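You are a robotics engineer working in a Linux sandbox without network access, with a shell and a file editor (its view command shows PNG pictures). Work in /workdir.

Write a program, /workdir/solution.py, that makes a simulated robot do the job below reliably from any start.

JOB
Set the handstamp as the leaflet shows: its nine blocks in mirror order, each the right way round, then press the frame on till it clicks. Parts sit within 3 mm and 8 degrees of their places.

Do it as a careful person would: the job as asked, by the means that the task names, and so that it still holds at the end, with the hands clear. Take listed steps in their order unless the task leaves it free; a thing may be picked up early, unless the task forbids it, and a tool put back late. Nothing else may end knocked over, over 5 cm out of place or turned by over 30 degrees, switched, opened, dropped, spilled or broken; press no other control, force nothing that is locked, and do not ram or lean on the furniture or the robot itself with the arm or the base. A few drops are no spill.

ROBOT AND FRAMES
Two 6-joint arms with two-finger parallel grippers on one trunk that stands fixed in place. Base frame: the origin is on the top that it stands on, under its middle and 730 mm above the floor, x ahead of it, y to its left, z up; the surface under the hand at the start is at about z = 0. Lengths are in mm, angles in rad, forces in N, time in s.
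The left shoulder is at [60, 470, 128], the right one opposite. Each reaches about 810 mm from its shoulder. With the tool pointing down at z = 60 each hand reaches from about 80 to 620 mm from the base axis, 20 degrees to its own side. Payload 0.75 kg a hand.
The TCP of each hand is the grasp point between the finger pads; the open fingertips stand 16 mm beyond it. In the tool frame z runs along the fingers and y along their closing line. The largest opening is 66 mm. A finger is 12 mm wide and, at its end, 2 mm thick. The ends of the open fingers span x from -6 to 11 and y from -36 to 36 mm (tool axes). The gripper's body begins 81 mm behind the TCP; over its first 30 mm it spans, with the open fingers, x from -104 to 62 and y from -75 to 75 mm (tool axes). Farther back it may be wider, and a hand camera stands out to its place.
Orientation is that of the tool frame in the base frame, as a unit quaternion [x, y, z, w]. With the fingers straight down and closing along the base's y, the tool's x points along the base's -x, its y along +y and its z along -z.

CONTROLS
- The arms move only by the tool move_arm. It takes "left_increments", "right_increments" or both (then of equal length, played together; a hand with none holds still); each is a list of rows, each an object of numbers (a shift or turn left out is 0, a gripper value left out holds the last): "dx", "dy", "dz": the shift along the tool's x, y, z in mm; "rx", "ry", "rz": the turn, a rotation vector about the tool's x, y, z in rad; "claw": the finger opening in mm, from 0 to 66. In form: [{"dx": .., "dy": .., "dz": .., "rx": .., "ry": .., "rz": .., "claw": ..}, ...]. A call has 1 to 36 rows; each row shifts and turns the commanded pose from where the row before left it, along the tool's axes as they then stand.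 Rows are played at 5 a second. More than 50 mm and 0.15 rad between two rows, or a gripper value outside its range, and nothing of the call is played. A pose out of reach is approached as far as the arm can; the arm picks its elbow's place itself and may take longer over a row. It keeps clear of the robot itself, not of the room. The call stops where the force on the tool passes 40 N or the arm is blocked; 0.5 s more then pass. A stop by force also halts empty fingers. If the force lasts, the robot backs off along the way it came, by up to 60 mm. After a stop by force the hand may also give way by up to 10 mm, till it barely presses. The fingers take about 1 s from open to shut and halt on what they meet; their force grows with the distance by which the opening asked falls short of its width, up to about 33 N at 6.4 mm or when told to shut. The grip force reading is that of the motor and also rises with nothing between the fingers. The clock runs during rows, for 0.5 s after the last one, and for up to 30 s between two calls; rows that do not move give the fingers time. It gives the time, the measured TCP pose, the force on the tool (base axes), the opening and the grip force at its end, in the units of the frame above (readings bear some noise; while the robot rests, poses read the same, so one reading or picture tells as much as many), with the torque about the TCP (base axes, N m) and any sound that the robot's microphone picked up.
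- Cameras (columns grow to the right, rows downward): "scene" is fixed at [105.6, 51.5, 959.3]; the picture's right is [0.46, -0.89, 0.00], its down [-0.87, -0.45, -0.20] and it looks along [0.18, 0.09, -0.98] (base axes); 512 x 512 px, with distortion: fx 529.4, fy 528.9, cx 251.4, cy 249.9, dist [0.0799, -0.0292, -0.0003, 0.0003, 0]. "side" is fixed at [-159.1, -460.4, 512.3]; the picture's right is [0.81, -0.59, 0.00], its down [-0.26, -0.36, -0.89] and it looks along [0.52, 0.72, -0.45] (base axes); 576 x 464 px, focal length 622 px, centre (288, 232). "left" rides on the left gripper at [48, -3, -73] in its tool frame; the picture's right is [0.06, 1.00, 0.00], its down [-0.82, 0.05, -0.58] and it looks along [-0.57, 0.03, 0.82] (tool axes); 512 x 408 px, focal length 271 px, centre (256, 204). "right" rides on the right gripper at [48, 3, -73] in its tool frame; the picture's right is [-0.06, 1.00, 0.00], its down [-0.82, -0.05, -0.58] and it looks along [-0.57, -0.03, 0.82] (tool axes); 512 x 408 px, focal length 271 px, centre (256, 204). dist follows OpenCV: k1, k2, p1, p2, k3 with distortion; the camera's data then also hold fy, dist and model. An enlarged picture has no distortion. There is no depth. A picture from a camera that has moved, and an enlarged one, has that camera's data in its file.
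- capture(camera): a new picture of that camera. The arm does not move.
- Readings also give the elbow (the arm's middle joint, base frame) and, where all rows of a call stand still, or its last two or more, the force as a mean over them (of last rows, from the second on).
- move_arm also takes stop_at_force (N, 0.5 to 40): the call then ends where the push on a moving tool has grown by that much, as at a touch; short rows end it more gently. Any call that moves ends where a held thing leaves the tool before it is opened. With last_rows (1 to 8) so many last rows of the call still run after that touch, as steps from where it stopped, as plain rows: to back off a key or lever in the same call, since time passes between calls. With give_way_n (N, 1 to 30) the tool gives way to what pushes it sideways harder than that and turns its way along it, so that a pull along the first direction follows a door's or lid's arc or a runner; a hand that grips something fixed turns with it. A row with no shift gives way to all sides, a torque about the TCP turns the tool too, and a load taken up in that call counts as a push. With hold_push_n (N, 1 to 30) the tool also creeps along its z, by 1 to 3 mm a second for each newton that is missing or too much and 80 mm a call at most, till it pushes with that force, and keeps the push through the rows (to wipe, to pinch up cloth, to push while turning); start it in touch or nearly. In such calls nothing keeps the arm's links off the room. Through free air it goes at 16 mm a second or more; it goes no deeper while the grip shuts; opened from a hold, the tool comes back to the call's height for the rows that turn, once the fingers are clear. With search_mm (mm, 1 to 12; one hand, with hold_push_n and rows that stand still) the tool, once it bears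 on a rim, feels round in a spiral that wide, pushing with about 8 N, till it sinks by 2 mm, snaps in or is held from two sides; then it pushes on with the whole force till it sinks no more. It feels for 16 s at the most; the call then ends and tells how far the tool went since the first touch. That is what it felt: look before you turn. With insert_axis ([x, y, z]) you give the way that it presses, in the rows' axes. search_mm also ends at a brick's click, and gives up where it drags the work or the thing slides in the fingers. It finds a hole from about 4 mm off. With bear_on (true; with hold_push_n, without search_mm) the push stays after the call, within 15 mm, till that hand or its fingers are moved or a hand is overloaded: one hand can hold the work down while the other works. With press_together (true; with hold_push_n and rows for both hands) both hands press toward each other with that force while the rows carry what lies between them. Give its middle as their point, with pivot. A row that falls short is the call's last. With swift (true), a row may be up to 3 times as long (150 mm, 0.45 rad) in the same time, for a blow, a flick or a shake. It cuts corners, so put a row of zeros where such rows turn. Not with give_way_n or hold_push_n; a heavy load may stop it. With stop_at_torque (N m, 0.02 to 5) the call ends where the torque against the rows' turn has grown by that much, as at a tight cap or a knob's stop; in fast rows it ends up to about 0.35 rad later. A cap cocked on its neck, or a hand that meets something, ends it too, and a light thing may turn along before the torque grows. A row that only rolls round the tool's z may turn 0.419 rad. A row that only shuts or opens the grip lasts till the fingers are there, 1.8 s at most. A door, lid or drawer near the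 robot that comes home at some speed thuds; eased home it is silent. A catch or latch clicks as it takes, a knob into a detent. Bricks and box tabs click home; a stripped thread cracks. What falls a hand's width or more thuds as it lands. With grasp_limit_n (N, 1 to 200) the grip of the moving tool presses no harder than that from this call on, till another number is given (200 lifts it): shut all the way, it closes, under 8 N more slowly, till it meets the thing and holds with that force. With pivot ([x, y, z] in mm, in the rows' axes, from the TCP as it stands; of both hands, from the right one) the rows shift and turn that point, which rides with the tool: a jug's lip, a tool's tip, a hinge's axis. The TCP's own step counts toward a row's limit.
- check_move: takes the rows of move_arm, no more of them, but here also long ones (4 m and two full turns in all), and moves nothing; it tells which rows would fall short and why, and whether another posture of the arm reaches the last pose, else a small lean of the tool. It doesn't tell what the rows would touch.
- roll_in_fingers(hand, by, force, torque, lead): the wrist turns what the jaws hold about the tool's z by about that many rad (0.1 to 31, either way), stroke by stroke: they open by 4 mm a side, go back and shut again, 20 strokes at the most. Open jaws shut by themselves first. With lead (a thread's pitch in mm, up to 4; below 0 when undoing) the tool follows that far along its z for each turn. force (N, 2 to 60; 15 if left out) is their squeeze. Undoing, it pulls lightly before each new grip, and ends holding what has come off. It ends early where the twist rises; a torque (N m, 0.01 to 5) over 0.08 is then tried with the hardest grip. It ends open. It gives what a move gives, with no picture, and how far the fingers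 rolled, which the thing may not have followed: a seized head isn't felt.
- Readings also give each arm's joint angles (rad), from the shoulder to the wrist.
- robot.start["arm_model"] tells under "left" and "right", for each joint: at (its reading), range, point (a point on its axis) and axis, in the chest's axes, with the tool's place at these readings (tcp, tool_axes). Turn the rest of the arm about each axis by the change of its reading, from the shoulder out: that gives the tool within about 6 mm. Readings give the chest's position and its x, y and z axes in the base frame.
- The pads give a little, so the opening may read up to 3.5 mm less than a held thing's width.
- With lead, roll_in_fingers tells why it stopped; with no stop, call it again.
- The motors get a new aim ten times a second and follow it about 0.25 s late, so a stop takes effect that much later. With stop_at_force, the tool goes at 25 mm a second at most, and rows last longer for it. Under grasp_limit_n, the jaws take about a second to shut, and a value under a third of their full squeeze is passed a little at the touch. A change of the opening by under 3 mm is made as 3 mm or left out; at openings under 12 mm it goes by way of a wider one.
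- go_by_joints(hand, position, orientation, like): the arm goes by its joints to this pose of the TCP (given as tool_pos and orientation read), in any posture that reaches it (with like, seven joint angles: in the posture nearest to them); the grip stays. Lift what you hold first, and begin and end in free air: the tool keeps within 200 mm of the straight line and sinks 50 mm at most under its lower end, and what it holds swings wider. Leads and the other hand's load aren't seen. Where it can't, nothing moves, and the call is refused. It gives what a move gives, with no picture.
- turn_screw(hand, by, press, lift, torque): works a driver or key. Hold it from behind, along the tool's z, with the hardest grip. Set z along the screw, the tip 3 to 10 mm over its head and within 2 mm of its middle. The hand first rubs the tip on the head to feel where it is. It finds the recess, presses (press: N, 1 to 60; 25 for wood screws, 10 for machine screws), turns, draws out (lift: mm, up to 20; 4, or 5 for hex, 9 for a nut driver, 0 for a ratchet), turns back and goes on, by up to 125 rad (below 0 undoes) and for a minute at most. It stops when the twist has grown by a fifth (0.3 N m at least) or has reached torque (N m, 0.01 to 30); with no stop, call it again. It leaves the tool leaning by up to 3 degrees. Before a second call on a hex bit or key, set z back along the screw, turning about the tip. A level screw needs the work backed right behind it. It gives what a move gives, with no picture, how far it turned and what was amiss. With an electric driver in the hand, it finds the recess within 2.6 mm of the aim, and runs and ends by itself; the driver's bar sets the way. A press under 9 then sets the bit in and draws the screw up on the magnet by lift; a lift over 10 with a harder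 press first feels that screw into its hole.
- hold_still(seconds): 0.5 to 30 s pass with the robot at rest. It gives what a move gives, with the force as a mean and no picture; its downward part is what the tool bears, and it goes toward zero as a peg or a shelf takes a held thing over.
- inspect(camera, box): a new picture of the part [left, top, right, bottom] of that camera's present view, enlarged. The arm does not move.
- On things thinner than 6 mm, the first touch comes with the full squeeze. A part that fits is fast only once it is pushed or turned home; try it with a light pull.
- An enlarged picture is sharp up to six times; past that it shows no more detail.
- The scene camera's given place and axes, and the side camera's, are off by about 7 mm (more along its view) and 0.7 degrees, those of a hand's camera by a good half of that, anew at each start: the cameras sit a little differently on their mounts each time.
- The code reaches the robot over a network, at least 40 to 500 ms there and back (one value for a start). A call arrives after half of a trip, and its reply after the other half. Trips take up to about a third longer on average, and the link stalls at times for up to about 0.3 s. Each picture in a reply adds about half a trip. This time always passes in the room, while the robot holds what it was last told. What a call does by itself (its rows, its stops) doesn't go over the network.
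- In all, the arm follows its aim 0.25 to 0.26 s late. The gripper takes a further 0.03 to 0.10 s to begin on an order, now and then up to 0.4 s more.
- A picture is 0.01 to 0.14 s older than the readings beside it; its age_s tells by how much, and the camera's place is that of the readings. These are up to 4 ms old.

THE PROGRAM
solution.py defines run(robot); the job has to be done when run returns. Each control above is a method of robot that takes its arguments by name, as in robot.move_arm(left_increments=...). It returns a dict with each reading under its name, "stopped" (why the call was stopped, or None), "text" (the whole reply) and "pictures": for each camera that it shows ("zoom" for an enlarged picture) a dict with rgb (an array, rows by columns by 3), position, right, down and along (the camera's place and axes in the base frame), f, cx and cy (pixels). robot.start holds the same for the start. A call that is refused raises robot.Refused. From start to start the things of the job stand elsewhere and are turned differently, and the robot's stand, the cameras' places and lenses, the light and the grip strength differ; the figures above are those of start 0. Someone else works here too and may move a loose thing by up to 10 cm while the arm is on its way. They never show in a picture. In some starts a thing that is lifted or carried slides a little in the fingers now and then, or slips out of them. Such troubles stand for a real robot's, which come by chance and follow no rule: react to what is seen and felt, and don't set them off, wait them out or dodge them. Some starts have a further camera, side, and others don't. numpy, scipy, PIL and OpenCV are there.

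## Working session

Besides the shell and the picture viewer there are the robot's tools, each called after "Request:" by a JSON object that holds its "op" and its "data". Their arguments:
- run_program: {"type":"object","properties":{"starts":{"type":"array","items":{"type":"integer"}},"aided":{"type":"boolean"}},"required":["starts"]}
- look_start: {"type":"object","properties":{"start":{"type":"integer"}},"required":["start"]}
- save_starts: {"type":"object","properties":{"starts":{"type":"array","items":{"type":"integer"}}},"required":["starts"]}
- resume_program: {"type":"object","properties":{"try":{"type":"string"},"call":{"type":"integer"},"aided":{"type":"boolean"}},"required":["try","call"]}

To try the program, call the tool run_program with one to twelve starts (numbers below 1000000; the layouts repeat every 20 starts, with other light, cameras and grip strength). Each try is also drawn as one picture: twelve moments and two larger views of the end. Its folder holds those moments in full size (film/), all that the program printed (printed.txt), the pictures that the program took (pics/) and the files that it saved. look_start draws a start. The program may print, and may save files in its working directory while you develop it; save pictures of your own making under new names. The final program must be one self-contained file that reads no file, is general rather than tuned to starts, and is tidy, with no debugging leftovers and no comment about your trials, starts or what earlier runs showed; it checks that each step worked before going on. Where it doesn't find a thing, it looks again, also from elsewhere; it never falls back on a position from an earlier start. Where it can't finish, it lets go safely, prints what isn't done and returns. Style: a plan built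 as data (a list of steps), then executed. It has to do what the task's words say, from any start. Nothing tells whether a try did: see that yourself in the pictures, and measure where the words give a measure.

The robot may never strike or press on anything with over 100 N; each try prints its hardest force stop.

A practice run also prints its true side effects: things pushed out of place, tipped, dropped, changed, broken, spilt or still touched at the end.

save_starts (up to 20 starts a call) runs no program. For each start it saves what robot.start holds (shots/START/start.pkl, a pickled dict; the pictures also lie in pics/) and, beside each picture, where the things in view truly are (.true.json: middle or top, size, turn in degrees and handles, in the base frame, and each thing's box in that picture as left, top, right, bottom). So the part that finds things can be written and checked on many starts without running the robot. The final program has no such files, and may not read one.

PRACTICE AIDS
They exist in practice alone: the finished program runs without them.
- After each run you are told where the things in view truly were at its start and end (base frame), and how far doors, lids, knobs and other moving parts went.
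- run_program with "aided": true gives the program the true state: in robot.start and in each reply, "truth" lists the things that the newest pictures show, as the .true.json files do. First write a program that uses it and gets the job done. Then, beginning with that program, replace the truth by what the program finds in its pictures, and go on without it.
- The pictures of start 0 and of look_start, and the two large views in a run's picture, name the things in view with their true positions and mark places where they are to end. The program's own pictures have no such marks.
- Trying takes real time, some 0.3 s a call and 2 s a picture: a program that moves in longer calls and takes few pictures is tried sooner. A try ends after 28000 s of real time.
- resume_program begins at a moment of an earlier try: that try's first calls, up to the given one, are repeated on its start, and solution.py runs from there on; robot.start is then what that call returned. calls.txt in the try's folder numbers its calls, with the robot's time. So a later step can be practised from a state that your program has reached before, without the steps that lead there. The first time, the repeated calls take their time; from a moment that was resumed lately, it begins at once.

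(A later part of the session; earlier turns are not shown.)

```bash
cd /workdir && sed -n 340,680p src/f_job.py
```

```text
                cost += strain(arm, self.for_arm(arm, block) @ pinch(0, 12, yaw, pitch))
                cost += 0.3 * norm(block[:3, 3] - arm.chain.shoulder)
                for height in (12, 17) if cost < np.inf else ():
                    grip = pinch(0, height, yaw, pitch)
                    tight = shortfall(self.clearance(glyph, block @ grip, width_in(grip) + 8), 3)
                    options.append((cost + 400 * tight + 25 * height, arm, block, grip, direct))
        return cheapest(options, f"block {glyph} is out of reach")

    def plan_fallen(self, block):
        """The arm, the grip and the opening with which to lift a fallen block as it lies, by its sides or its ends."""
        options = []
        for arm, yaw, pitch in itertools.product(self.arms, TURNS, PITCHES):
            x, opening = (1.5, 24) if yaw in TURNS[:2] else (-2.5, 34)
            grip = pinch(x, 3.5, yaw, pitch)
            cost = strain(arm, self.for_arm(arm, block) @ grip) + abs(300 * pitch) + 10 * opening
            options.append((cost + 400 * shortfall(self.clearance(FALLEN, block @ grip, opening), 4), arm, grip, opening))
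        return cheapest(options, "the fallen block is out of reach")

    def suits(self, part, T, takers):
        """Whether each of these arms can take its grip at that pose, with ease and with room to spare."""
        return all(self.clearance(part, T @ grip, 26) > 8 and strain(arm, self.for_arm(arm, T) @ grip) == 0
                   for arm, grip in takers)

    def free_spot(self, part, takers):
        """A pose on the board that suits these arms and grips."""
        spots = apply(self.bench.board, grid(span(300, 10), np.arange(-100, 71, 10), [0]))
        room = room_at(spots + 5 * UP, self.bench.obstacles(part))
        far = np.max([np.linalg.norm(spots - arm.chain.shoulder, axis=1) for arm, _ in takers], 0)
        order = np.argsort(0.05 * abs(far - 400) + (far - 540).clip(0) - room.clip(max=45))
        for spot, yaw in itertools.product(spots[order[:200]], TURNS):
            T = pose(spot) @ spin(yaw_of(self.bench.holder) + yaw)
            if self.suits(part, T, takers):
                return T
        raise Setback("there is no room to put a block down")

    def relay_spot(self, arm, glyph, grip):
        """Where to stand a block so that it can be taken straight to its pocket."""
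        setters = [(cost, other, pinch(0, 12, 0, pitch)) for other in self.arms
                   for pitch, cost in self.setting_costs(other, glyph).items()]
        return self.free_spot(glyph, [(arm, grip), cheapest(setters, f"the pocket of {glyph} is out of reach")])

    def ways_on(self, xs, height):
        """The cost, arm, grip and way round of the ways to bring a hand onto the frame on the holder."""
        for arm, x, yaw, pitch in itertools.product(self.arms, xs, TURNS[:2], (0.0, 0.2, 0.4)):
            grip = pinch(x, height, 0, pitch)
            cost = strain(arm, self.holder_for[arm] @ spin(yaw) @ grip) + pitch_cost(pitch) + 5 * abs(x - xs[0])
            if cost < np.inf:
                yield cost, arm, grip, spin(yaw)

    def plan_frame(self):
        """The arm, the grip, the frame's pose for that grip, and its way round on the holder."""
        options = []
        for (cost, arm, grip, way), yaw in itertools.product(self.ways_on(FRAME_GRIPS, 2), TURNS[:2]):
            frame, holder = self.bench.frame @ spin(yaw), self.bench.holder @ way
            cost += strain(arm, self.for_arm(arm, frame) @ grip) + 150 * abs(yaw_of(inv(holder) @ frame))
            cost += max(norm((T @ grip)[:3, 3] - arm.chain.shoulder) for T in (frame, holder))
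            tight = shortfall(self.clearance("frame", frame @ grip, 48), 4)
            options.append((cost + 100 * tight, arm, grip, frame, way))
        return cheapest(options, "the frame is out of reach")

    # ------------------------------------------------------------ picking up and putting down

    def look_for(self, arm, guess, grip, opening, sight):
        """The pose of a part as it shows from high above its grip, or failing that from nearby."""
        above = guess @ grip @ shift(z=(guess @ grip)[2, 3] - TRAVEL_Z)
        places = [above, guess @ grip] + [above @ shift(*aside) for aside in ((25, 0), (0, 20), (0, -20))]
        for place in [T for T in places if reaches(arm, T)][:3]:
            self.travel(arm, place, claw=opening)
            try:
                part = sight(arm, guess, 25)
            except Setback:
                continue
            if norm((part - guess)[:2, 3]) < 22 and abs(yaw_of(inv(guess) @ part)) < 0.3:
                return part
            break
        raise Setback("the part is not where it was")

    def pick(self, arm, name, guess, grip, opening, force, sight):
        """Brings the open fingers down to their grip on a part, looking where it is on the way, and lifts it."""
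        self.taken_from = guess
        part = self.look_for(arm, self.for_arm(arm, guess), grip, opening, sight)
        arm.move(aim(arm, part, shift(z=30) @ grip), pace=15)
        part = sight(arm, part, 10)
        for _ in range(6):
            arm.approach(aim(arm, part, shift(z=18) @ grip))
            part = sight(arm, part, 8)
            off = (inv(part) @ arm.tool @ inv(grip))[:3, 3]
            if norm(off[:2]) < 1.3:
                break
        if norm(off[:2]) > 2.5:
            raise Setback("the fingers do not get over the part")
        level = arm.tool[2, 3] - off[2]
        arm.sink(arm.chain.forward(arm.aimed)[0][2, 3] - level)
        for _ in range(2):
            if arm.tool[2, 3] > level + 1.5 and arm.push < 8:
                arm.sink(0.8 * (arm.tool[2, 3] - level))
        if arm.tool[2, 3] > level + 4:
            self.blocked.append(guess @ grip)
            raise Setback("the fingers do not get down beside the part")
        arm.grip(0, force)
        self.load, self.held = name, inv(grip)
        if not opening - 16 < arm.opening < opening - 7:
            self.release(arm)
            raise Setback("the fingers missed the part")
        arm.rise(25, learn=False)
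        self.gauge(arm)

    def release(self, arm):
        arm.grip(min(max(arm.opening, 14) + 9, 66))
        self.load = None
        arm.rise(25, learn=False)

    def put_down(self, arm, spot):
        """Lowers the held part onto the board till it bears there, and lets go."""
        spot = self.for_arm(arm, spot)
        self.travel(arm, spot @ inv(self.held))
        try:
            self.gauge(arm)
        finally:
            goal = shift(z=12) @ spot @ inv(self.held)
            arm.move(shift(z=10) @ goal, pace=15)
            arm.approach(goal)
            for _ in range(8):
                height, push = arm.tool[2, 3], arm.push
                if not arm.sink(3) or height - arm.tool[2, 3] < 1.2 and arm.push > max(push + 1.5, 5):
                    break
            self.release(arm)

    def fit_in(self, arm, place, sight, top, margins, levels):
        """Lines the held part up just above the top of what takes it, and lowers it through the levels.

        place gives the pose that the part's heights count from, sight its shift and turn from there;
        margins tells from that how much of the play it uses up.
        """
        def hover(height, descent, bias):
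            goal = aim(arm, place(), shift(*bias, top + height) @ inv(self.held), self.held[:3, 3])
            arm.approach(goal, descent, -place()[:3, 0])

        sight(6)
        hover(20, 20, (0, 0))
        sight(3)
        bias, landings = np.zeros(2), 0
        for attempt in range(24):
            hover(3.3, 10, bias)
            off = start = sight(0)
            if norm(off[:2] - bias) > 4.5:
                raise Setback("the part does not line up with its place")
            if margins(off - np.r_[bias, 0, 0, 0, 0]) > 0.5 + 0.03 * attempt:
                continue
            for level in levels:
                arm.sink(off[2] - level)
                off = sight(0)
                if off[2] > level + 2.5 and arm.push < 6:
                    arm.sink(off[2] - level)
                    off = sight(0)
                if off[2] > level + 2.5:
                    break
            else:
                return off[2]
            landings += 1
            bias = ((start - off)[:2] * 0.6 * (landings < 3)).clip(-0.6, 0.6)
            bias += turned(np.array([0.2 + 0.13 * landings, 0]), 2.4 * landings)
            arm.rise(top + 8 - off[2], learn=False)
        raise Setback("the part does not go into its place")

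    def bring(self, arm, place, *fitting):
        """Carries the held part to its place and fits it in, measuring it anew where it slides on the way."""
        for _ in range(5):
            self.travel(arm, place() @ inv(self.held))
            try:
                return self.fit_in(arm, place, *fitting)
            except Slid:
                self.lift(arm)
                asides = [shift(*self.bench.holder[:2, 1] * y) @ arm.tool for y in (45, -45, 0)]
                arm.move(next((T for T in asides if reaches(arm, T)), arm.tool))
                self.gauge(arm, True)
                self.check_hold()
        raise Setback("the part keeps sliding in the fingers")

    def check_hold(self):
        tips, pitch = apply(inv(self.held), FINGERTIPS), np.arctan2(-self.held[0, 2], -self.held[2, 2])
        low, high = (-1, 6) if self.load == "frame" else (9.5, 20)
        if not -0.33 < pitch < 0.55 or not low < tips[2] < high:
            raise Setback("the part sits badly in the fingers")

    def let_go(self):
        """Puts down what a hand still holds, on a free spot or else where it came from, and draws the hands back."""
        arm = self.working
        if self.load and arm.opening < 8:
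            self.load = None
        if self.load in GLYPHS:
            with contextlib.suppress(Setback):
                self.put_down(arm, self.relay_spot(arm, self.load, inv(self.held)))
        if self.load:
            with contextlib.suppress(Setback):
                self.put_down(arm, self.taken_from)
        self.take_turn(None)

    # ------------------------------------------------------------ the steps

    def prepare(self):
        """Parks both arms, has each camera find its own fingers, and keeps a picture of the untouched bench."""
        if self.first_view is not None:
            return
        for arm in self.arms:
            arm.anchor()
            arm.move(self.home(arm), claw=36)
            for nudge in ((0, 0, -40), (-50, 0, -40), (0, 60, -60), (40, -40, -60), (0, 0, 0)):
                if arm.find_fingers():
                    break
                arm.move(shift(*nudge) @ self.home(arm))
            else:
                raise Setback(f"the {arm.side} camera does not show its fingers clearly")
        self.first_view = self.scene.take()

    def survey(self):
        self.take_turn(None)
        if not self.bench.row_is_in_place(self.scene.take):
            holder = self.bench.find_holder(self.scene.take)
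            self.bench.holder = self.search("the holder", self.bench.find_holder) if holder is None else holder
            self.take_turn(None)
        self.bench.take_stock(self.scene.take)

    def true_arms(self):
        """Has each arm find the holder, and again if that has moved. Under the frame it is followed from above."""
        for arm in self.arms[::-1]:
            if self.laid:
                self.holder_for[arm] = self.bench.holder @ inv(self.trued[arm][0]) @ self.trued[arm][1]
            elif arm in self.lost or norm((self.trued[arm][0] - self.bench.holder)[:3]) > 3:
                self.sight_holder(arm)

    def set_block(self, glyph):
        for _ in range(6):
            if glyph in self.bench.seated:
                return
            if glyph not in self.bench.blocks:
                self.recover(glyph)
                continue
            arm, block, grip, direct = self.plan_block(glyph)
            if self.bench.in_pocket(glyph, block, 6):
                self.travel(arm, self.for_arm(arm, block) @ grip, claw=23)
                if self.is_seated(arm, glyph):
                    return
            spot = None if direct else self.relay_spot(arm, glyph, grip)
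            self.pick(arm, glyph, block, grip, width_in(grip) + 8, 20, functools.partial(self.sight_block, glyph))
            if direct:
                try:
                    return self.seat_block(arm, glyph)
                except Setback:
                    self.failures[arm, glyph] += 1
                    raise
            self.put_down(arm, spot)
            self.bench.blocks[glyph] = spot
        raise Setback(f"block {glyph} cannot be brought to its pocket")

    def recover(self, glyph):
        """Looks for a block that does not show upright from above, and stands it up if it has fallen."""
        self.take_turn(None)
        fallen = self.bench.find_fallen(self.scene.take, self.first_view)
        if fallen is None:
            block = self.search(f"block {glyph}", lambda look: self.bench.find_blocks(look).get(glyph))
            self.bench.blocks[glyph] = block
        else:
            self.stand_up(fallen)
            self.survey()

    def stand_up(self, block):
        """Takes a fallen block with the hand leaning toward its head, and puts it down leaning the other way."""
        takers = {arm: [(arm, grip) for grip in RIGHTING] for arm in self.arms}
        arm = next((arm for arm in self.arms if self.suits(FALLEN, block, takers[arm])), None)
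        if arm is None:
            arm, grip, opening = self.plan_fallen(block)
            spot = self.free_spot(FALLEN, [(arm, grip), *takers[arm]])
            self.pick(arm, FALLEN, block, grip, opening, 20, self.sight_fallen)
            self.put_down(arm, spot)
            block = spot
        self.pick(arm, FALLEN, block, RIGHTING[0], 24, 20, self.sight_fallen)
        self.put_down(arm, block @ RIGHTING[1] @ self.held)

    def seat_block(self, arm, glyph):
        def pocket():
            return self.holder_for[arm] @ shift(POCKET_X[glyph])

        self.check_hold()
        height = self.bring(arm, pocket, lambda search: self.sight_pocket(arm, search), 0.0,
                            lambda off: max(abs(off[:2]) + abs(off[5]) * np.array(FOOT[1::-1])), (-4.5,))
        arm.sink(height + POCKET[2] + 0.3)
        self.release(arm)
        if not self.is_seated(arm, glyph):
            raise Setback(f"block {glyph} does not stand in its pocket")

    def check_row(self):
        self.survey()
        if self.bench.seated != set(TEXT):
            raise Setback("the row does not read as it should")

    def lay_frame(self):
        if self.laid:
            return
        if self.bench.frame is None:
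            self.bench.frame = self.search("the frame", self.bench.find_frame)
        arm, grip, frame, way = self.plan_frame()
        self.travel(arm, self.holder_for[arm] @ way @ grip, claw=48)
        self.sight_row(arm, self.look_along(arm, self.holder_for[arm] @ way, 0, 20), 7)
        self.pick(arm, "frame", frame, grip, 48, 200, self.sight_frame)
        self.check_hold()
        self.link.sounds = ""
        self.bring(arm, lambda: self.holder_for[arm] @ way, lambda search: self.sight_window(arm, way, search), ROW_TOP,
                   lambda off: max(0.6 * abs(off[0]), abs(off[1]) + 64 * abs(off[5])), (ROW_TOP - 6.5, FRAME_REST))
        self.release(arm)
        self.laid, self.bench.frame = True, None

    def press_frame(self):
        """Presses with a fingertip on each of the frame's rails."""
        for x in (0, -40, 40):
            options = [(cost + 100 * norm(gap(arm.tool, self.bench.holder @ way @ press)[3:])
                        + 100 * (arm is not self.working), arm, press, way)
                       for cost, arm, press, way in self.ways_on([x], FRAME_REST + FRAME[2])]
            if self.clicked or not options:
                continue
            arm, press, way = cheapest(options, "the frame is out of reach")
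            self.travel(arm, self.holder_for[arm] @ way @ press, claw=24)
            self.sight_stamp(arm, way, 6)
            for height in (20, 5):
                arm.approach(aim(arm, self.holder_for[arm] @ way, shift(z=height) @ press))
                self.sight_stamp(arm, way, 3)
            for _ in range(24):
                if not arm.sink(2.5) or self.clicked or arm.push > 38:
                    break
            arm.rise(30, learn=False)
        if not self.clicked:
            raise Setback("the frame does not click")
```

```bash
cd /workdir && cat st.py; cat hooks.py; cat debug.py; python3 st.py 027
```

```text
import sys,re,glob
for d in sys.argv[1:]:
  for f in sorted(glob.glob(f'/workdir/runs/{d}*/log.txt')):
    L=[l for l in open(f)];print(f.split('/')[-2],L[-1].strip())
    cur=None;rows=[]
    for l in L:
        w=l.split()
        if len(w)<4: continue
        if w[2]=='>' and w[3] in('pick','lay_frame','press_frame'): cur={'n':' '.join(w[3:6]),'c':w[1],'app':0,'hov':0,'sink':0,'f':[],'ev':[],'g':[],'b':[]};rows.append(cur)
        if cur is None:
            if w[2] in('SETBACK','STOPPED','KEY'): print('  ',l.strip()[:130])
            continue
        if w[2]=='approach':
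            if w[3]=='10': cur['hov']+=1
            elif w[3]=='miss': cur['app']+=1
        if w[2]=='sink': cur['sink']+=1
        if w[2]=='sight_pocket': cur['f'].append(float(w[-1].split(':')[1].split('/')[0]))
        if w[2] in('sight_block','sight_frame'): cur['b'].append(float(w[-1].split(':')[1].split('/')[0]))
        if w[2]=='gauge':
            v=re.search(r'held \[(.*?)\]',l).group(1).split();cur['g'].append('(%.1f %.1f p%.0f %s)'%(float(v[0]),float(v[2]),float(v[4]),w[-1].split(':')[-1][:4] if ':' in w[-1] else ''))
        if w[2]=='put_down' or w[3]=='put_down': cur['ev'].append('relay')
        if w[2] in('SETBACK','STOPPED','KEY'): cur['ev'].append(w[1]+' '+' '.join(w[3:])[:70])
        if w[2]=='TRUTH' and w[3] not in cur['n'].split()[-1:]: cur['ev'].append(w[1]+' '+' '.join(w[3:]))
    for r in rows: print('  %-5s %-13s a%d h%d s%d'%(r['c'],r['n'],r['app'],r['hov'],r['sink']),'b%.2f'%min(r['b']) if r['b'] else '','p%.2f-%.2f'%(min(r['f']),max(r['f'])) if r['f'] else '',*r['g'],' | '.join(r['ev'])[:260])
for n in ("set_block", "pick", "put_down", "seat_block", "lay_frame", "press_frame", "let_go", "check_row", "prepare", "true_arms"): wrap_method(Job, n, before=True)
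def o6(v): return v * np.repeat([1, 57.3], 3)
wrap_method(Arm, "find_fingers", lambda s, r: (bool(r), p6(s.mount)[:3]))
wrap_method(Job, "sight_holder", lambda s, r, arm: p6(spin(np.pi/2) @ s.holder_for[arm]))
wrap_method(Bench, "take_stock", lambda s, r, *a: "H %s seated %s | %s | F %s" % (p6(s.holder)[[0, 1, 5]], "".join(g for g in TEXT if g in s.seated), " ".join("%s%s" % (g, p6(T)[[0, 1, 5]].round().astype(int).tolist()) for g, T in s.blocks.items()), None if s.frame is None else p6(s.frame)[[0, 1, 5]]))
wrap_method(Job, "sight_block", lambda s, r, g, arm, guess, reach: "d %s tip %s" % (p6(inv(guess) @ r)[[0, 1, 2, 5]], p6(inv(r) @ arm.tool @ inv(pinch(0, 0)))))
wrap_method(Job, "sight_frame", lambda s, r, arm, guess, reach: "d %s tip %s" % (p6(inv(guess) @ r)[[0, 1, 2, 5]], p6(inv(r) @ arm.tool @ inv(pinch(0, 0)))))
wrap_method(Job, "gauge", lambda s, r, *a: "held %s" % p6(inv(s.held) @ inv(pinch(0, 0))))
wrap_method(Job, "sight_pocket", lambda s, r, arm, *a: "off %s H %s" % (o6(r), p6(spin(np.pi/2) @ s.holder_for[arm] @ shift(POCKET_X[s.load]))))
wrap_method(Job, "sight_row", lambda s, r, arm, *a: "H %s" % p6(spin(np.pi/2) @ s.holder_for[arm]))
wrap_method(Job, "sight_window", lambda s, r, arm, *a: "OFF %s held %s" % (o6(r), p6(inv(s.held) @ inv(pinch(0, 0)))))
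wrap_method(Job, "plan_block", lambda s, r, g: "%s %s %s clear %.1f" % (r[0].side, p6(r[2] @ inv(pinch(0, 0)))[[2, 4, 5]], r[3], s.clearance(g, r[1] @ r[2], width_in(r[2]) + 8)))
wrap_method(Job, "plan_frame", lambda s, r: "%s %s %s %s" % (r[0].side, p6(r[1] @ inv(pinch(0, 0)))[[0, 4]], p6(r[2])[5], p6(r[3])[5]))
wrap_method(Job, "free_spot", lambda s, r, *a: p6(r)[[0, 1, 5]])
wrap_method(Arm, "grip", lambda s, r, *a: (s.opening, s.reading("finger_force")))
wrap_method(Arm, "approach", lambda s, r, goal, *a: "miss %s" % o6(gap(goal, s.tool)))
wrap_method(Arm, "sink", lambda s, r, *a: "%s F %s" % (s.tool[:3, 3], s.reading("ft_force")))
wrap_method(Arm, "true_up", lambda s, r, seen, known: "seen %s zero %s" % (p6(inv(known) @ seen), (1000 * (s.chain.zero - s.given.zero)).round()))
wrap_method(Job, "fit_holder", lambda s, r, arm, g, *a: (STATE.update(fits=[]), "%.2f %s" % (r.found, p6(inv(g) @ r.pose)))[1])
wrap_method(Job, "search", lambda s, r, *a: p6(r)[[0, 1, 2, 5]], True)
wrap_method(Job, "sight_fallen", lambda s, r, arm, guess, reach: (STATE.update(fits=STATE["fits"][-1:]), "d %s tip %s" % (p6(inv(guess) @ r), p6(inv(r) @ arm.tool @ inv(pinch(0, 0)))))[1])
wrap_method(Bench, "find_fallen", lambda s, r, *a: (STATE.update(fits=[]), None if r is None else p6(r))[1], True)
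wrap_method(Job, "plan_fallen", lambda s, r, *a: "%s %s" % (r[0].side, p6(r[1] @ inv(pinch(0, 0)))))
wrap_method(Job, "stand_up", None, True)

# ================================================================ DEBUG LAYER
import sys, pickle, traceback, time
np.set_printoptions(precision=2, suppress=True, linewidth=200)
LOG = open("log.txt", "w")
STATE = {"clock": 0, "call": 0, "truth": {}, "n": 0, "fits": []}
def log(*a):
    print("%6.1f c%d" % (STATE["clock"], STATE["call"]), *a, file=LOG, flush=True)
def p6(T):
    return np.r_[T[:3, 3], np.degrees(rotvec(T))]
NAMES={'retaining frame':'frame','letter m block':'M','letter i block':'I','letter n block':'N','letter t block':'T','figure four block':'4','figure seven block':'7','figure two block':'2','figure three block':'3','figure eight block':'8','letter k block':'K','letter a block':'A','figure six block':'6'}
KNOWN = ("stopped", "clock", "text", "pictures", "truth")
class Spy:
    def __init__(s, robot):
        s.r = robot; s.start = robot.start; s.Refused = robot.Refused
        s.rec = open("replies.pkl", "wb")
    def __getattr__(s, name):
        def f(**kw):
            r = getattr(s.r, name)(**kw); STATE["call"] += 1
            STATE["clock"] = r.get("clock", STATE["clock"])
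            for t in r.get("truth") or ():
                now = np.r_[t["centre"], t.get("yaw", 0), t.get("tilt", 0)]; old = STATE["truth"].get(t["name"])
                if old is not None and abs(now - old).max() > 1.5: log("TRUTH" if NAMES.get(t["name"], t["name"]) != getattr(getattr(PLAN, "job", None), "load", None) else "truth", NAMES.get(t["name"], t["name"]), now)
                if old is None or abs(now - old).max() > 1.5: STATE["truth"][t["name"]] = now
            if r.get("stopped"): log("STOPPED", name, r["stopped"])
            for k in r:
                if name != "inspect" and k not in KNOWN and not k.startswith(("left_", "right_", "chest", "stop", "head", "left joints", "right joints")): log("KEY", k, str(r[k])[:200])
            pickle.dump((name, kw, r), s.rec); s.rec.flush()
            return r
        return f
_fit = fit
def fit(shots, model, guess, slack, reaches, screens=(), start=None, middle=None):
    F = _fit(shots, model, guess, slack, reaches, screens, start, middle)
    if sys._getframe(1).f_code.co_name == "fit_fallen" and F.found < 0.55: return F
    for k, s in enumerate(shots):
        if not hasattr(s, "im"):
            s.im = s.image.astype(np.uint8)[..., ::-1].copy(); s.name = "f%04d.jpg" % (STATE["call"] - len(shots) + 1 + k); s.n = 0
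        for u in edges_in_view(s, model, F.pose, screens)[1]:
            cv2.circle(s.im, tuple(int(v) for v in (u - .5) * 16), 10, [(0, 255, 0), (255, 255, 0), (0, 255, 255)][s.n % 3], -1, cv2.LINE_AA, 4)
        cv2.imwrite(s.name, s.im); s.n += 1
    STATE["fits"].append("%s:%.2f/%.2f/%d" % (sys._getframe(1).f_code.co_name[-8:], F.found, F.red, F.count))
    return F
def wrap_method(cls, name, after=None, before=None):
    inner = getattr(cls, name, None)
    if inner is None: return
    def f(self, *a, **k):
        short = [x.side[0] if isinstance(x, Arm) else round(float(x), 1) if isinstance(x, float) else x for x in a if isinstance(x, (Arm, str, int, float))]
        if before: log(">", name, *short)
        try:
            r = inner(self, *a, **k)
        except Setback as e:
            if not getattr(e, "told", 0): log("SETBACK", name, e, " ".join(STATE["fits"])); STATE["fits"] = []; e.told = 1
            raise
        if after:
            log(" ", name, *short, after(self, r, *a), " ".join(STATE["fits"])); STATE["fits"] = []
        return r
    setattr(cls, name, f)
import base64, zlib
def snapshot(job, index):
    sides = {arm: arm.side for arm in job.arms}
    state = {k: v for k, v in vars(job).items() if k not in ("link", "arms", "bench", "reader", "scene", "first_view")}; state["first_view"] = job.first_view and {**vars(job.first_view), "image": job.first_view.image.astype(np.uint8)}
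    state["bench"] = {k: v for k, v in vars(job.bench).items() if k not in ("camera", "reader")}
    state["holder_for"] = {sides[a]: T for a, T in job.holder_for.items()}; state["trued"] = {sides[a]: T for a, T in job.trued.items()}; state["lost"] = [sides[a] for a in job.lost]; state.pop("failures"); state["working"] = sides.get(job.working)
    arms = [{**{k: v for k, v in vars(a).items() if isinstance(v, (np.ndarray, float, int, type(None)))}, "zero": a.chain.zero} for a in job.arms]
    pickle.dump((index, state, arms, {k: v for k, v in job.link.readings.items() if k not in ("pictures", "arm_model")}), open("state%04d.pkl" % STATE["call"], "wb"))
RESUMED = pickle.loads(zlib.decompress(base64.b64decode(RESUME))) if RESUME else None
_init = Job.__init__
def init(job, robot):
    _init(job, robot)
    if RESUMED:
        index, state, arms, readings = RESUMED[1]
        by = {a.side: a for a in job.arms}
        if state.get("first_view"):
            v = Shot.__new__(Shot); vars(v).update(state["first_view"]); v.image = v.image.astype(np.float32); state["first_view"] = v
        state["holder_for"] = {by[k]: T for k, T in state["holder_for"].items()}; state["trued"] = {by[k]: T for k, T in state["trued"].items()}; state["working"] = by.get(state["working"]); state["lost"] = {by[k] for k in state["lost"]}
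        vars(job.bench).update(state.pop('bench')); vars(job).update(state); job.link.readings = readings
        for a, d in zip(job.arms, arms):
            a.chain.zero = d.pop("zero"); vars(a).update(d)
        PLAN.first = index
    PLAN.job = job
Job.__init__ = init
class Plan(list):
    first = 0
    def __iter__(s):
        first, s.first = s.first, 0
        for i in range(first, len(s)):
            snapshot(s.job, i); yield (s[i][0], getattr(Job, s[i][1].__name__), *s[i][2:])
exec(HOOKS)
PLAN = Plan(PLAN)
_run = run
def run(robot):
    t0 = time.time()
    try:
        spy = Spy(robot)
        if RESUMED:
            spy.start = RESUMED[0]; STATE["call"] = RESUMED[2]
        pickle.dump(("start", {}, spy.start), spy.rec)
        _run(spy)
    except Exception:
        log(traceback.format_exc()); print(traceback.format_exc()[-150:])
    log("END real %.0f" % (time.time() - t0))
027_start140 700.4 c467 END real 622
  c44   pick l M      a1 h1 s3 b0.75 p0.86-0.91 (-0.0 12.2 p0 0.90) (-0.0 14.5 p0 0.90) c61 sight_pocket block M has moved in the fingers t_pocket:0.68/0.68/55
  c79   pick r I      a1 h3 s3 b0.88 p0.98-1.00 (-0.6 17.8 p15 0.90) 
  c115  pick r N      a1 h4 s3 b0.91 p0.99-1.00 (0.0 12.6 p8 1.00) 
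  c153  pick l T      a1 h2 s3 b0.82 p0.88-0.94 (-0.1 12.1 p0 0.95) 
  c185  pick r 4      a1 h3 s3 b0.92 p0.98-1.00 (-0.5 13.6 p15 0.97) 
  c221  pick l 7      a2 h2 s3 b0.85 p0.83-0.90 (-0.2 13.5 p0 0.98) 
  c256  pick l 2      a1 h2 s3 b0.68 p0.82-0.88 (0.5 12.1 p0 0.97) (0.5 13.5 p0 0.91) c271 sight_pocket block 2 has moved in the fingers t_pocket:0.93/0.93/77
  c291  pick l 3      a1 h2 s3 b0.82 p0.82-0.88 (0.4 11.9 p0 0.97) 
  c321  pick l 8      a1 h2 s3 b0.77 p0.80-1.00 (-0.4 13.3 p-24 0.87) 
  c370  lay_frame     a0 h0 s0   
  c374  pick r frame  a1 h2 s3 b0.76  (-30.4 0.7 p-11 0.99) 
  c417  press_frame   a2 h0 s14   c446 heard snap
027_start141 947.0 c672 END real 828
  c49   pick l M      a3 h0 s7 b0.92  (-0.6 10.5 p0 0.95) (-0.7 10.4 p0 0.88) relay
  c79   pick r M      a2 h2 s3 b0.91 p0.93-0.99 (0.4 11.5 p0 0.95) 
  c115  pick r I      a1 h1 s3 b0.83 p0.95-0.98 (1.1 12.3 p0 1.00) 
  c142  pick r N      a2 h2 s3 b0.86 p0.92-0.99 (-0.1 12.7 p0 0.90) 
  c175  pick l T      a1 h3 s3 b0.84 p0.94-0.97 (-1.0 12.9 p-11 0.98) 
  c211  pick r 4      a1 h1 s3 b0.83 p0.95-1.00 (-0.1 11.3 p0 0.99) 
  c239  pick l 7      a4 h0 s5 b0.87  (-0.1 11.1 p7 0.87) (0.0 12.5 p-0 0.95) relay
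  c273  pick r 7      a2 h6 s3 b0.84 p0.95-0.98 (0.1 12.1 p0 0.99) 
  c321  pick l 2      a1 h3 s3 b0.93 p0.93-0.96 (0.7 12.2 p0 1.00) 
  c357  pick l 3      a1 h7 s3 b0.84 p0.90-0.98 (-0.4 12.9 p0 1.00) 
  c403  pick r 8      a1 h1 s4 b0.87 p0.79-1.00 (-0.7 11.1 p1 0.96) 
  c452  lay_frame     a0 h0 s0   
  c456  pick r frame  a2 h13 s12 b0.68  (-34.1 1.9 p1 0.99) (-33.8 1.8 p8 0.96) (-34.7 1.9 p13 0.96) c520 sight_window the frame has moved in the fingers t_window:0.67/0.00/410 | c552 sight_window the frame has moved in the fingers t_window:0.87/0.00/476
  c627  press_frame   a2 h0 s9   c651 heard snap
027_start142 753.6 c518 END real 651
  c44   pick l M      a1 h1 s3 b0.89 p0.87-0.96 (-0.4 11.2 p0 0.98) 
  c70   pick r I      a2 h1 s3 b0.84 p0.91-0.96 (-0.1 12.6 p-11 0.97) 
  c105  pick r N      a1 h1 s3 b0.99 p0.98-1.00 (0.3 11.3 p0 0.97) 
  c132  pick l T      a1 h1 s3 b0.88 p0.97-1.00 (-0.5 11.5 p0 1.00) 
  c161  pick r 4      a2 h2 s3 b0.93 p0.97-1.00 (0.1 11.8 p-0 0.99) 
  c197  pick l 7      a1 h1 s3 b0.83 p0.86-0.94 (0.1 12.0 p-0 0.98) 
  c227  pick l 2      a1 h1 s3 b0.93 p0.92-0.95 (-0.2 11.6 p0 0.99) 
  c254  pick l 3      a1 h7 s3 b0.99 p0.89-0.96 (0.8 11.2 p-0 1.00) 
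  c300  pick r 8      a3 h5 s3 b0.97 p0.56-1.00 (-0.9 12.8 p15 1.00) (-0.9 15.0 p16 1.00) c322 sight_pocket block 8 has moved in the fingers t_pocket:1.00/1.00/92
  c371  lay_frame     a0 h0 s0   
  c375  pick r frame  a2 h0 s1 b0.88  (-34.4 2.1 p0 0.99) c392 move_arm stopped in row 2 (right hand): the held thing left the tool;  | c397 sight_window the frame has moved in the fingers t_window:0.41/0.00/112 | c398 gauge the part has slipped out of the fingers
  c429  lay_frame     a0 h0 s0   
  c433  pick r frame  a1 h1 s3 b0.86  (-34.9 1.3 p0 0.99) 
  c471  press_frame   a2 h0 s11   c497 heard snap
027_start143 705.4 c483 END real 631
   1.1 c1 KEY head pan, tilt [-0.019, 1.101]
   6.1 c2 KEY head pan, tilt [-0.019, 1.101]
   7.3 c4 KEY head pan, tilt [-0.019, 1.101]
   12.1 c5 KEY head pan, tilt [-0.019, 1.101]
   23.4 c23 KEY head pan, tilt [-0.019, 1.101]
   32.7 c28 KEY head pan, tilt [-0.019, 1.101]
   42.8 c33 KEY head pan, tilt [-0.019, 1.101]
   44.6 c34 KEY head pan, tilt [-0.019, 1.101]
   50.9 c35 KEY head pan, tilt [-0.019, 1.101]
   60.2 c40 KEY head pan, tilt [-0.019, 1.101]
  c44   pick l M      a1 h3 s3 b0.85 p0.90-0.98 (-0.5 12.1 p-11 0.95) c45 head pan, tilt [-0.019, 1.101] | c46 head pan, tilt [-0.019, 1.101] | c48 head pan, tilt [-0.019, 1.101] | c50 head pan, tilt [-0.019, 1.101] | c51 head pan, tilt [-0.019, 1.101] | c53 head pan, tilt [-0.019, 1.101] | c54 head pan, tilt [-0.019, 1.101] | c
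  c79   pick r I      a2 h3 s3 b0.99 p0.96-0.99 (-0.2 11.4 p0 1.00) c80 head pan, tilt [-0.019, 1.101] | c81 head pan, tilt [-0.019, 1.101] | c82 head pan, tilt [-0.019, 1.101] | c84 head pan, tilt [-0.019, 1.101] | c86 head pan, tilt [-0.019, 1.101] | c87 head pan, tilt [-0.019, 1.101] | c89 head pan, tilt [-0.019, 1.101] | c
  c116  pick r N      a1 h2 s3 b1.00 p0.96-1.00 (-1.0 11.4 p0 0.90) c117 head pan, tilt [-0.019, 1.101] | c118 head pan, tilt [-0.019, 1.101] | c120 head pan, tilt [-0.019, 1.101] | c122 head pan, tilt [-0.019, 1.101] | c123 head pan, tilt [-0.019, 1.101] | c125 head pan, tilt [-0.019, 1.101] | c126 head pan, tilt [-0.019, 1.1
  c147  pick l T      a1 h2 s3 b0.93 p0.91-0.99 (-0.6 11.4 p0 0.97) c148 head pan, tilt [-0.019, 1.101] | c149 head pan, tilt [-0.019, 1.101] | c150 head pan, tilt [-0.019, 1.101] | c151 head pan, tilt [-0.019, 1.101] | c153 head pan, tilt [-0.019, 1.101] | c155 head pan, tilt [-0.019, 1.101] | c156 head pan, tilt [-0.019, 1.1
  c180  pick r 4      a1 h2 s3 b0.92 p0.96-1.00 (-1.1 12.3 p0 0.99) c181 head pan, tilt [-0.019, 1.101] | c182 head pan, tilt [-0.019, 1.101] | c183 head pan, tilt [-0.019, 1.101] | c185 head pan, tilt [-0.019, 1.101] | c187 head pan, tilt [-0.019, 1.101] | c188 head pan, tilt [-0.019, 1.101] | c190 head pan, tilt [-0.019, 1.1
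  c212  pick l 7      a1 h2 s3 b0.92 p0.88-0.95 (1.3 13.1 p0 1.00) c213 head pan, tilt [-0.019, 1.101] | c214 head pan, tilt [-0.019, 1.101] | c215 head pan, tilt [-0.019, 1.101] | c216 head pan, tilt [-0.019, 1.101] | c218 head pan, tilt [-0.019, 1.101] | c220 head pan, tilt [-0.019, 1.101] | c221 head pan, tilt [-0.019, 1.1
  c246  pick l 2      a1 h3 s3 b0.93 p0.89-0.98 (-0.3 12.5 p0 0.97) c247 head pan, tilt [-0.019, 1.101] | c248 head pan, tilt [-0.019, 1.101] | c250 head pan, tilt [-0.019, 1.101] | c252 head pan, tilt [-0.019, 1.101] | c253 head pan, tilt [-0.019, 1.101] | c255 head pan, tilt [-0.019, 1.101] | c256 head pan, tilt [-0.019, 1.1
  c280  pick l 3      a1 h1 s3 b0.92 p0.87-0.95 (0.6 11.4 p0 0.99) c281 head pan, tilt [-0.019, 1.101] | c282 head pan, tilt [-0.019, 1.101] | c284 head pan, tilt [-0.019, 1.101] | c286 head pan, tilt [-0.019, 1.101] | c287 head pan, tilt [-0.019, 1.101] | c289 head pan, tilt [-0.019, 1.101] | c290 head pan, tilt [-0.019, 1.1
  c307  pick r 8      a1 h5 s4 b0.96 p0.72-1.00 (-0.8 10.9 p0 0.98) c308 head pan, tilt [-0.019, 1.101] | c309 head pan, tilt [-0.019, 1.101] | c310 head pan, tilt [-0.019, 1.101] | c312 head pan, tilt [-0.019, 1.101] | c314 head pan, tilt [-0.019, 1.101] | c315 head pan, tilt [-0.019, 1.101] | c317 head pan, tilt [-0.019, 1.1
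  c370  lay_frame     a0 h0 s0   c371 head pan, tilt [-0.019, 1.101]
  c374  pick r frame  a1 h5 s4 b0.87  (-33.0 1.8 p-0 0.98) c375 head pan, tilt [-0.019, 1.101] | c377 head pan, tilt [-0.019, 1.101] | c379 head pan, tilt [-0.019, 1.101] | c380 head pan, tilt [-0.019, 1.101] | c382 head pan, tilt [-0.019, 1.101] | c383 head pan, tilt [-0.019, 1.101] | c384 head pan, tilt [-0.019, 1.1
  c437  press_frame   a2 h0 s10   c438 head pan, tilt [-0.019, 1.101] | c439 head pan, tilt [-0.019, 1.101] | c443 head pan, tilt [-0.019, 1.101] | c444 head pan, tilt [-0.019, 1.101] | c448 head pan, tilt [-0.019, 1.101] | c449 head pan, tilt [-0.019, 1.101] | c453 head pan, tilt [-0.019, 1.1
027_start144 1104.7 c611 END real 869
  c44   pick l M      a2 h0 s6 b0.82  (-0.1 11.8 p0 0.93) (0.0 11.8 p0 0.97) relay
  c68   pick r M      a1 h2 s3 b0.92 p0.93-0.99 (0.8 11.1 p7 1.00) 
  c100  pick r I      a1 h2 s3 b0.91 p0.98-1.00 (-0.8 13.8 p15 0.97) 
  c130  pick r N      a1 h13 s3 b0.95 p0.98-1.00 (-0.6 12.7 p15 1.00) c144 right hand out of reach, approached as far as the arm can row 22 (row 
  c194  pick l T      a1 h2 s3 b0.77 p0.92-0.99 (-0.6 13.8 p-23 0.97) 
  c228  pick r 4      a2 h0 s6 b0.99  (-0.2 11.4 p0 0.97) (-0.2 11.3 p-0 0.98) relay
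  c254  pick l 4      a1 h2 s3 b0.83 p0.95-0.97 (0.6 13.7 p-23 0.93) 
  c286  pick l 7      a2 h5 s3 b0.94 p0.88-0.94 (-0.5 13.0 p-11 0.99) 
  c329  pick l 2      a1 h1 s3 b0.92 p0.90-0.95 (-0.3 12.9 p-11 0.99) 
  c357  pick l 3      a1 h1 s3 b0.96 p0.81-0.90 (0.6 13.2 p-11 0.99) 
  c385  pick r 8      a2 h0 s6 b1.00  (0.1 11.6 p-0 0.99) (0.1 11.6 p-0 0.97) relay
  c412  pick l 8      a1 h7 s3 b0.84 p0.70-1.00 (0.6 13.9 p-11 0.97) 
  c476  lay_frame     a0 h0 s0   
  c480  pick l frame  a1 h6 s4 b0.81  (-32.6 2.3 p-12 0.99) (-32.4 2.2 p-13 1.00) c522 sight_window the frame has moved in the fingers t_window:1.00/0.00/750
  c562  press_frame   a2 h0 s12   c590 heard snap
027_start145 734.2 c446 END real 610
  c45   pick l M      a1 h3 s3 b0.88 p0.82-0.93 (0.3 11.3 p0 0.95) 
  c79   pick r I      a1 h1 s3 b0.87 p0.98-0.99 (-0.1 11.9 p0 1.00) 
  c107  pick r N      a1 h1 s3 b0.93 p0.96-0.99 (0.2 12.8 p0 0.91) 
  c135  pick l T      a1 h2 s3 b0.98 p0.97-1.00 (0.3 12.0 p0 0.99) 
  c168  pick r 4      a2 h1 s3 b0.91 p0.98-0.99 (-0.6 12.3 p0 1.00) 
  c201  pick l 7      a1 h3 s3 b0.98 p0.88-0.95 (-0.3 11.6 p0 1.00) 
  c238  pick l 2      a1 h2 s3 b0.86 p0.91-0.95 (0.3 12.2 p0 1.00) 
  c269  pick l 3      a1 h2 s3 b0.96 p0.89-0.96 (-1.0 12.5 p1 1.00) 
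  c299  pick r 8      a1 h3 s3 b0.92 p0.55-1.00 (-0.9 12.4 p15 1.00) 
  c351  lay_frame     a0 h0 s0   
  c355  pick r frame  a1 h2 s3 b0.77  (-33.4 3.3 p-0 0.95) 
  c398  press_frame   a2 h0 s12   c425 heard snap
027_start146 1040.2 c580 END real 829
  c44   pick l M      a1 h3 s4 b0.89 p0.84-0.95 (0.7 14.8 p-24 0.90) 
  c80   pick r I      a2 h4 s3 b0.78 p0.85-0.96 (1.1 12.5 p-12 1.00) 
  c121  pick r N      a3 h3 s3 b0.85 p0.86-0.95 (-1.3 13.6 p-23 0.90) 
  c163  pick l T      a1 h4 s4 b0.96 p0.89-0.98 (-0.7 11.4 p-11 0.97) 
  c203  pick r 4      a1 h2 s4 b0.94 p0.93-1.00 (-1.6 11.2 p1 0.97) 
  c236  pick l 7      a1 h1 s3 b0.98 p0.87-0.99 (-0.0 12.3 p-11 0.91) 
  c266  pick l 2      a2 h4 s3 b0.98 p0.86-0.97 (0.1 12.0 p0 0.94) 
  c308  pick l 3      a1 h1 s3 b0.97 p0.91-0.95 (-0.1 11.9 p0 0.99) 
  c335  pick r 8      a1 h5 s3 b0.88 p0.20-1.00 (0.4 12.8 p0 0.90) 
  c394  lay_frame     a0 h0 s0   
  c398  pick r frame  a2 h1 s7 b0.68  (-32.2 1.6 p1 0.92) (-30.6 1.6 p1 0.90) c426 sight_row the right camera does not find the row of blocks t_window:0. | relay
  c486  lay_frame     a0 h0 s0   
  c490  pick r frame  a3 h1 s3 b0.66  (-33.2 1.3 p0 0.93) 
  c534  press_frame   a2 h0 s10   c559 heard snap
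027_start147 884.1 c527 END real 757
  c54   pick l M      a2 h2 s3 b0.83 p0.94-0.96 (-1.4 12.9 p-11 0.86) (-1.3 13.8 p-11 0.97) c73 sight_pocket block M has moved in the fingers t_pocket:0.86/0.86/70
  c94   pick r I      a1 h2 s3 b0.88 p0.91-0.99 (0.1 11.7 p0 1.00) (0.0 13.0 p-0 1.00) c110 sight_pocket block I has moved in the fingers t_pocket:1.00/1.00/62
  c130  pick r N      a1 h2 s3 b0.86 p0.93-0.99 (-0.3 12.3 p0 0.91) 
  c161  pick l T      a1 h3 s3 b0.90 p0.93-0.99 (-0.1 11.7 p0 0.98) 
  c198  pick r 4      a1 h1 s3 b0.88 p0.92-0.99 (0.1 12.2 p0 0.99) 
  c226  pick l 7      a1 h2 s3 b0.95 p0.86-0.90 (0.1 11.1 p0 0.98) (0.2 12.5 p0 0.98) c243 sight_pocket block 7 has moved in the fingers t_pocket:0.98/0.98/61
  c263  pick l 2      a1 h2 s4 b0.98 p0.93-0.97 (0.2 11.8 p0 0.98) 
  c296  pick l 3      a1 h2 s3 b0.94 p0.94-0.98 (0.8 12.3 p0 0.99) 
  c326  pick r 8      a1 h6 s3 b0.92 p0.78-1.00 (-0.8 11.7 p7 1.00) 
  c389  lay_frame     a0 h0 s0   
  c393  pick r frame  a1 h5 s7 b0.79  (-34.6 2.0 p0 0.97) (-34.8 2.1 p3 0.96) c448 sight_window the frame has moved in the fingers t_window:0.92/0.00/617
  c483  press_frame   a2 h0 s8   c506 heard snap
027_start148 957.3 c528 END real 773
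  c44   pick l M      a2 h0 s6 b0.70  (-0.6 12.0 p0 0.92) (-0.5 12.0 p0 0.98) relay
  c68   pick r M      a1 h3 s3 b0.88 p0.92-0.95 (-0.0 10.7 p-0 0.91) 
  c103  pick r I      a1 h2 s3 b0.94 p0.95-0.99 (-0.7 10.8 p1 1.00) 
  c133  pick r N      a1 h1 s3 b0.87 p0.95-1.00 (0.6 12.7 p0 0.92) 
  c160  pick l T      a1 h1 s3 b0.81 p0.92-0.98 (-0.8 13.4 p-11 0.96) 
  c191  pick r 4      a1 h2 s3 b0.85 p0.97-0.98 (1.2 11.3 p0 1.00) 
  c224  pick l 7      a1 h2 s3 b0.81 p0.91-0.94 (-1.2 14.4 p-23 0.99) 
  c257  pick l 2      a1 h2 s3 b0.87 p0.88-0.98 (0.2 11.8 p-0 0.97) 
  c289  pick l 3      a1 h4 s3 b0.96 p0.86-0.94 (-0.3 11.9 p1 0.99) 
  c326  pick r 8      a1 h4 s3 b0.92 p0.80-1.00 (-0.8 11.2 p0 0.96) 
  c384  lay_frame     a0 h0 s0   
  c389  pick r frame  a2 h6 s6 b0.80  (-33.1 2.5 p0 1.00) (-33.1 2.5 p-2 1.00) c428 sight_window the frame has moved in the fingers t_window:1.00/0.00/550
  c483  press_frame   a2 h0 s8   c506 heard snap
027_start149 864.0 c565 END real 755
  c49   pick l M      a2 h7 s3 b0.75 p0.89-0.97 (-1.1 12.5 p-11 0.90) 
  c98   pick r I      a2 h2 s3 b0.88 p0.92-0.98 (1.4 12.4 p0 1.00) 
  c132  pick r N      a1 h12 s3 b0.72 p0.95-0.99 (0.8 12.6 p0 0.93) 
  c194  pick l T      a1 h8 s3 b0.93 p0.93-0.99 (0.7 11.9 p0 0.97) 
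  c245  pick r 4      a1 h1 s3 b0.79 p0.97-0.98 (-1.3 10.9 p1 0.97) 
  c274  pick l 7      a1 h2 s3 b0.89 p0.88-0.93 (0.7 13.0 p0 1.00) 
  c306  pick l 2      a1 h3 s3 b0.86 p0.88-0.98 (-0.2 12.8 p-0 0.98) 
  c342  pick l 3      a1 h1 s3 b0.82 p0.89-0.93 (0.2 12.1 p0 0.96) 
  c371  pick r 8      a1 h16 s3 b0.87 p0.91-1.00 (-0.2 12.1 p0 0.97) 
  c466  lay_frame     a0 h0 s0   
  c470  pick l frame  a2 h2 s3 b0.75  (-41.2 2.9 p0 0.98) 
  c517  press_frame   a2 h0 s12   c544 heard snap
027_start150 799.0 c528 END real 669
  c44   pick l M      a1 h2 s3 b0.80 p0.84-0.93 (-0.5 13.2 p-23 0.60) 
  c78   pick r I      a6 h0 s6 b0.97  (-0.1 13.0 p-9 0.95) (-0.1 13.2 p-9 0.93) relay
  c117  pick r I      a1 h4 s3 b0.90 p0.98-1.00 (-0.3 11.4 p0 1.00) 
  c153  pick r N      a1 h6 s3 b0.92 p0.97-0.99 (0.1 11.9 p0 0.94) 
  c196  pick l T      a2 h7 s3 b0.88 p0.93-0.98 (-0.2 12.7 p-11 0.97) 
  c249  pick r 4      a1 h1 s3 b0.85 p0.96-0.99 (1.0 11.7 p0 1.00) 
  c278  pick l 7      a1 h3 s3 b0.93 p0.81-0.87 (0.8 12.5 p0 1.00) 
  c313  pick l 2      a1 h2 s3 b0.96 p0.91-0.97 (0.3 11.5 p0 0.97) 
  c345  pick l 3      a1 h2 s3 b0.89 p0.87-0.98 (-0.2 12.1 p0 0.99) 
  c375  pick r 8      a1 h5 s4 b0.93 p0.82-1.00 (0.5 12.4 p0 1.00) 
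  c437  lay_frame     a0 h0 s0   
  c441  pick r frame  a1 h2 s3 b0.85  (-34.1 0.4 p0 0.98) 
  c484  press_frame   a2 h0 s8   c507 heard snap
027_start151 814.9 c524 END real 696
  c54   pick l M      a2 h5 s3 b0.88 p0.84-0.98 (-0.1 12.7 p-11 0.94) 
  c96   pick r I      a1 h1 s3 b0.96 p0.95-1.00 (-0.3 11.9 p0 0.95) 
  c124  pick r N      a2 h2 s3 b0.92 p0.96-1.00 (0.2 11.3 p0 0.96) 
  c158  pick l T      a1 h4 s3 b0.85 p0.84-0.90 (-0.5 10.8 p-0 0.88) 
  c197  pick r 4      a1 h4 s4 b0.93 p0.97-1.00 (-0.2 12.7 p0 0.99) 
  c236  pick l 7      a3 h0 s6 b0.92  (-0.1 12.4 p-9 0.99) (-0.1 12.5 p-9 0.95) relay
  c268  pick l 7      a1 h4 s3 b0.94 p0.77-0.87 (0.1 12.2 p0 0.96) 
  c304  pick l 2      a1 h5 s3 b0.93 p0.83-0.94 (0.2 11.3 p0 0.96) 
  c345  pick l 3      a1 h6 s3 b0.91 p0.88-0.94 (0.2 12.6 p0 0.98) 
  c388  pick r 8      a1 h1 s3 b0.94 p0.63-1.00 (0.1 11.9 p8 1.00) 
  c436  lay_frame     a0 h0 s0   
  c440  pick r frame  a1 h1 s3 b0.81  (-44.0 -0.1 p0 0.98) 
  c478  press_frame   a2 h0 s10   c503 heard snap
```

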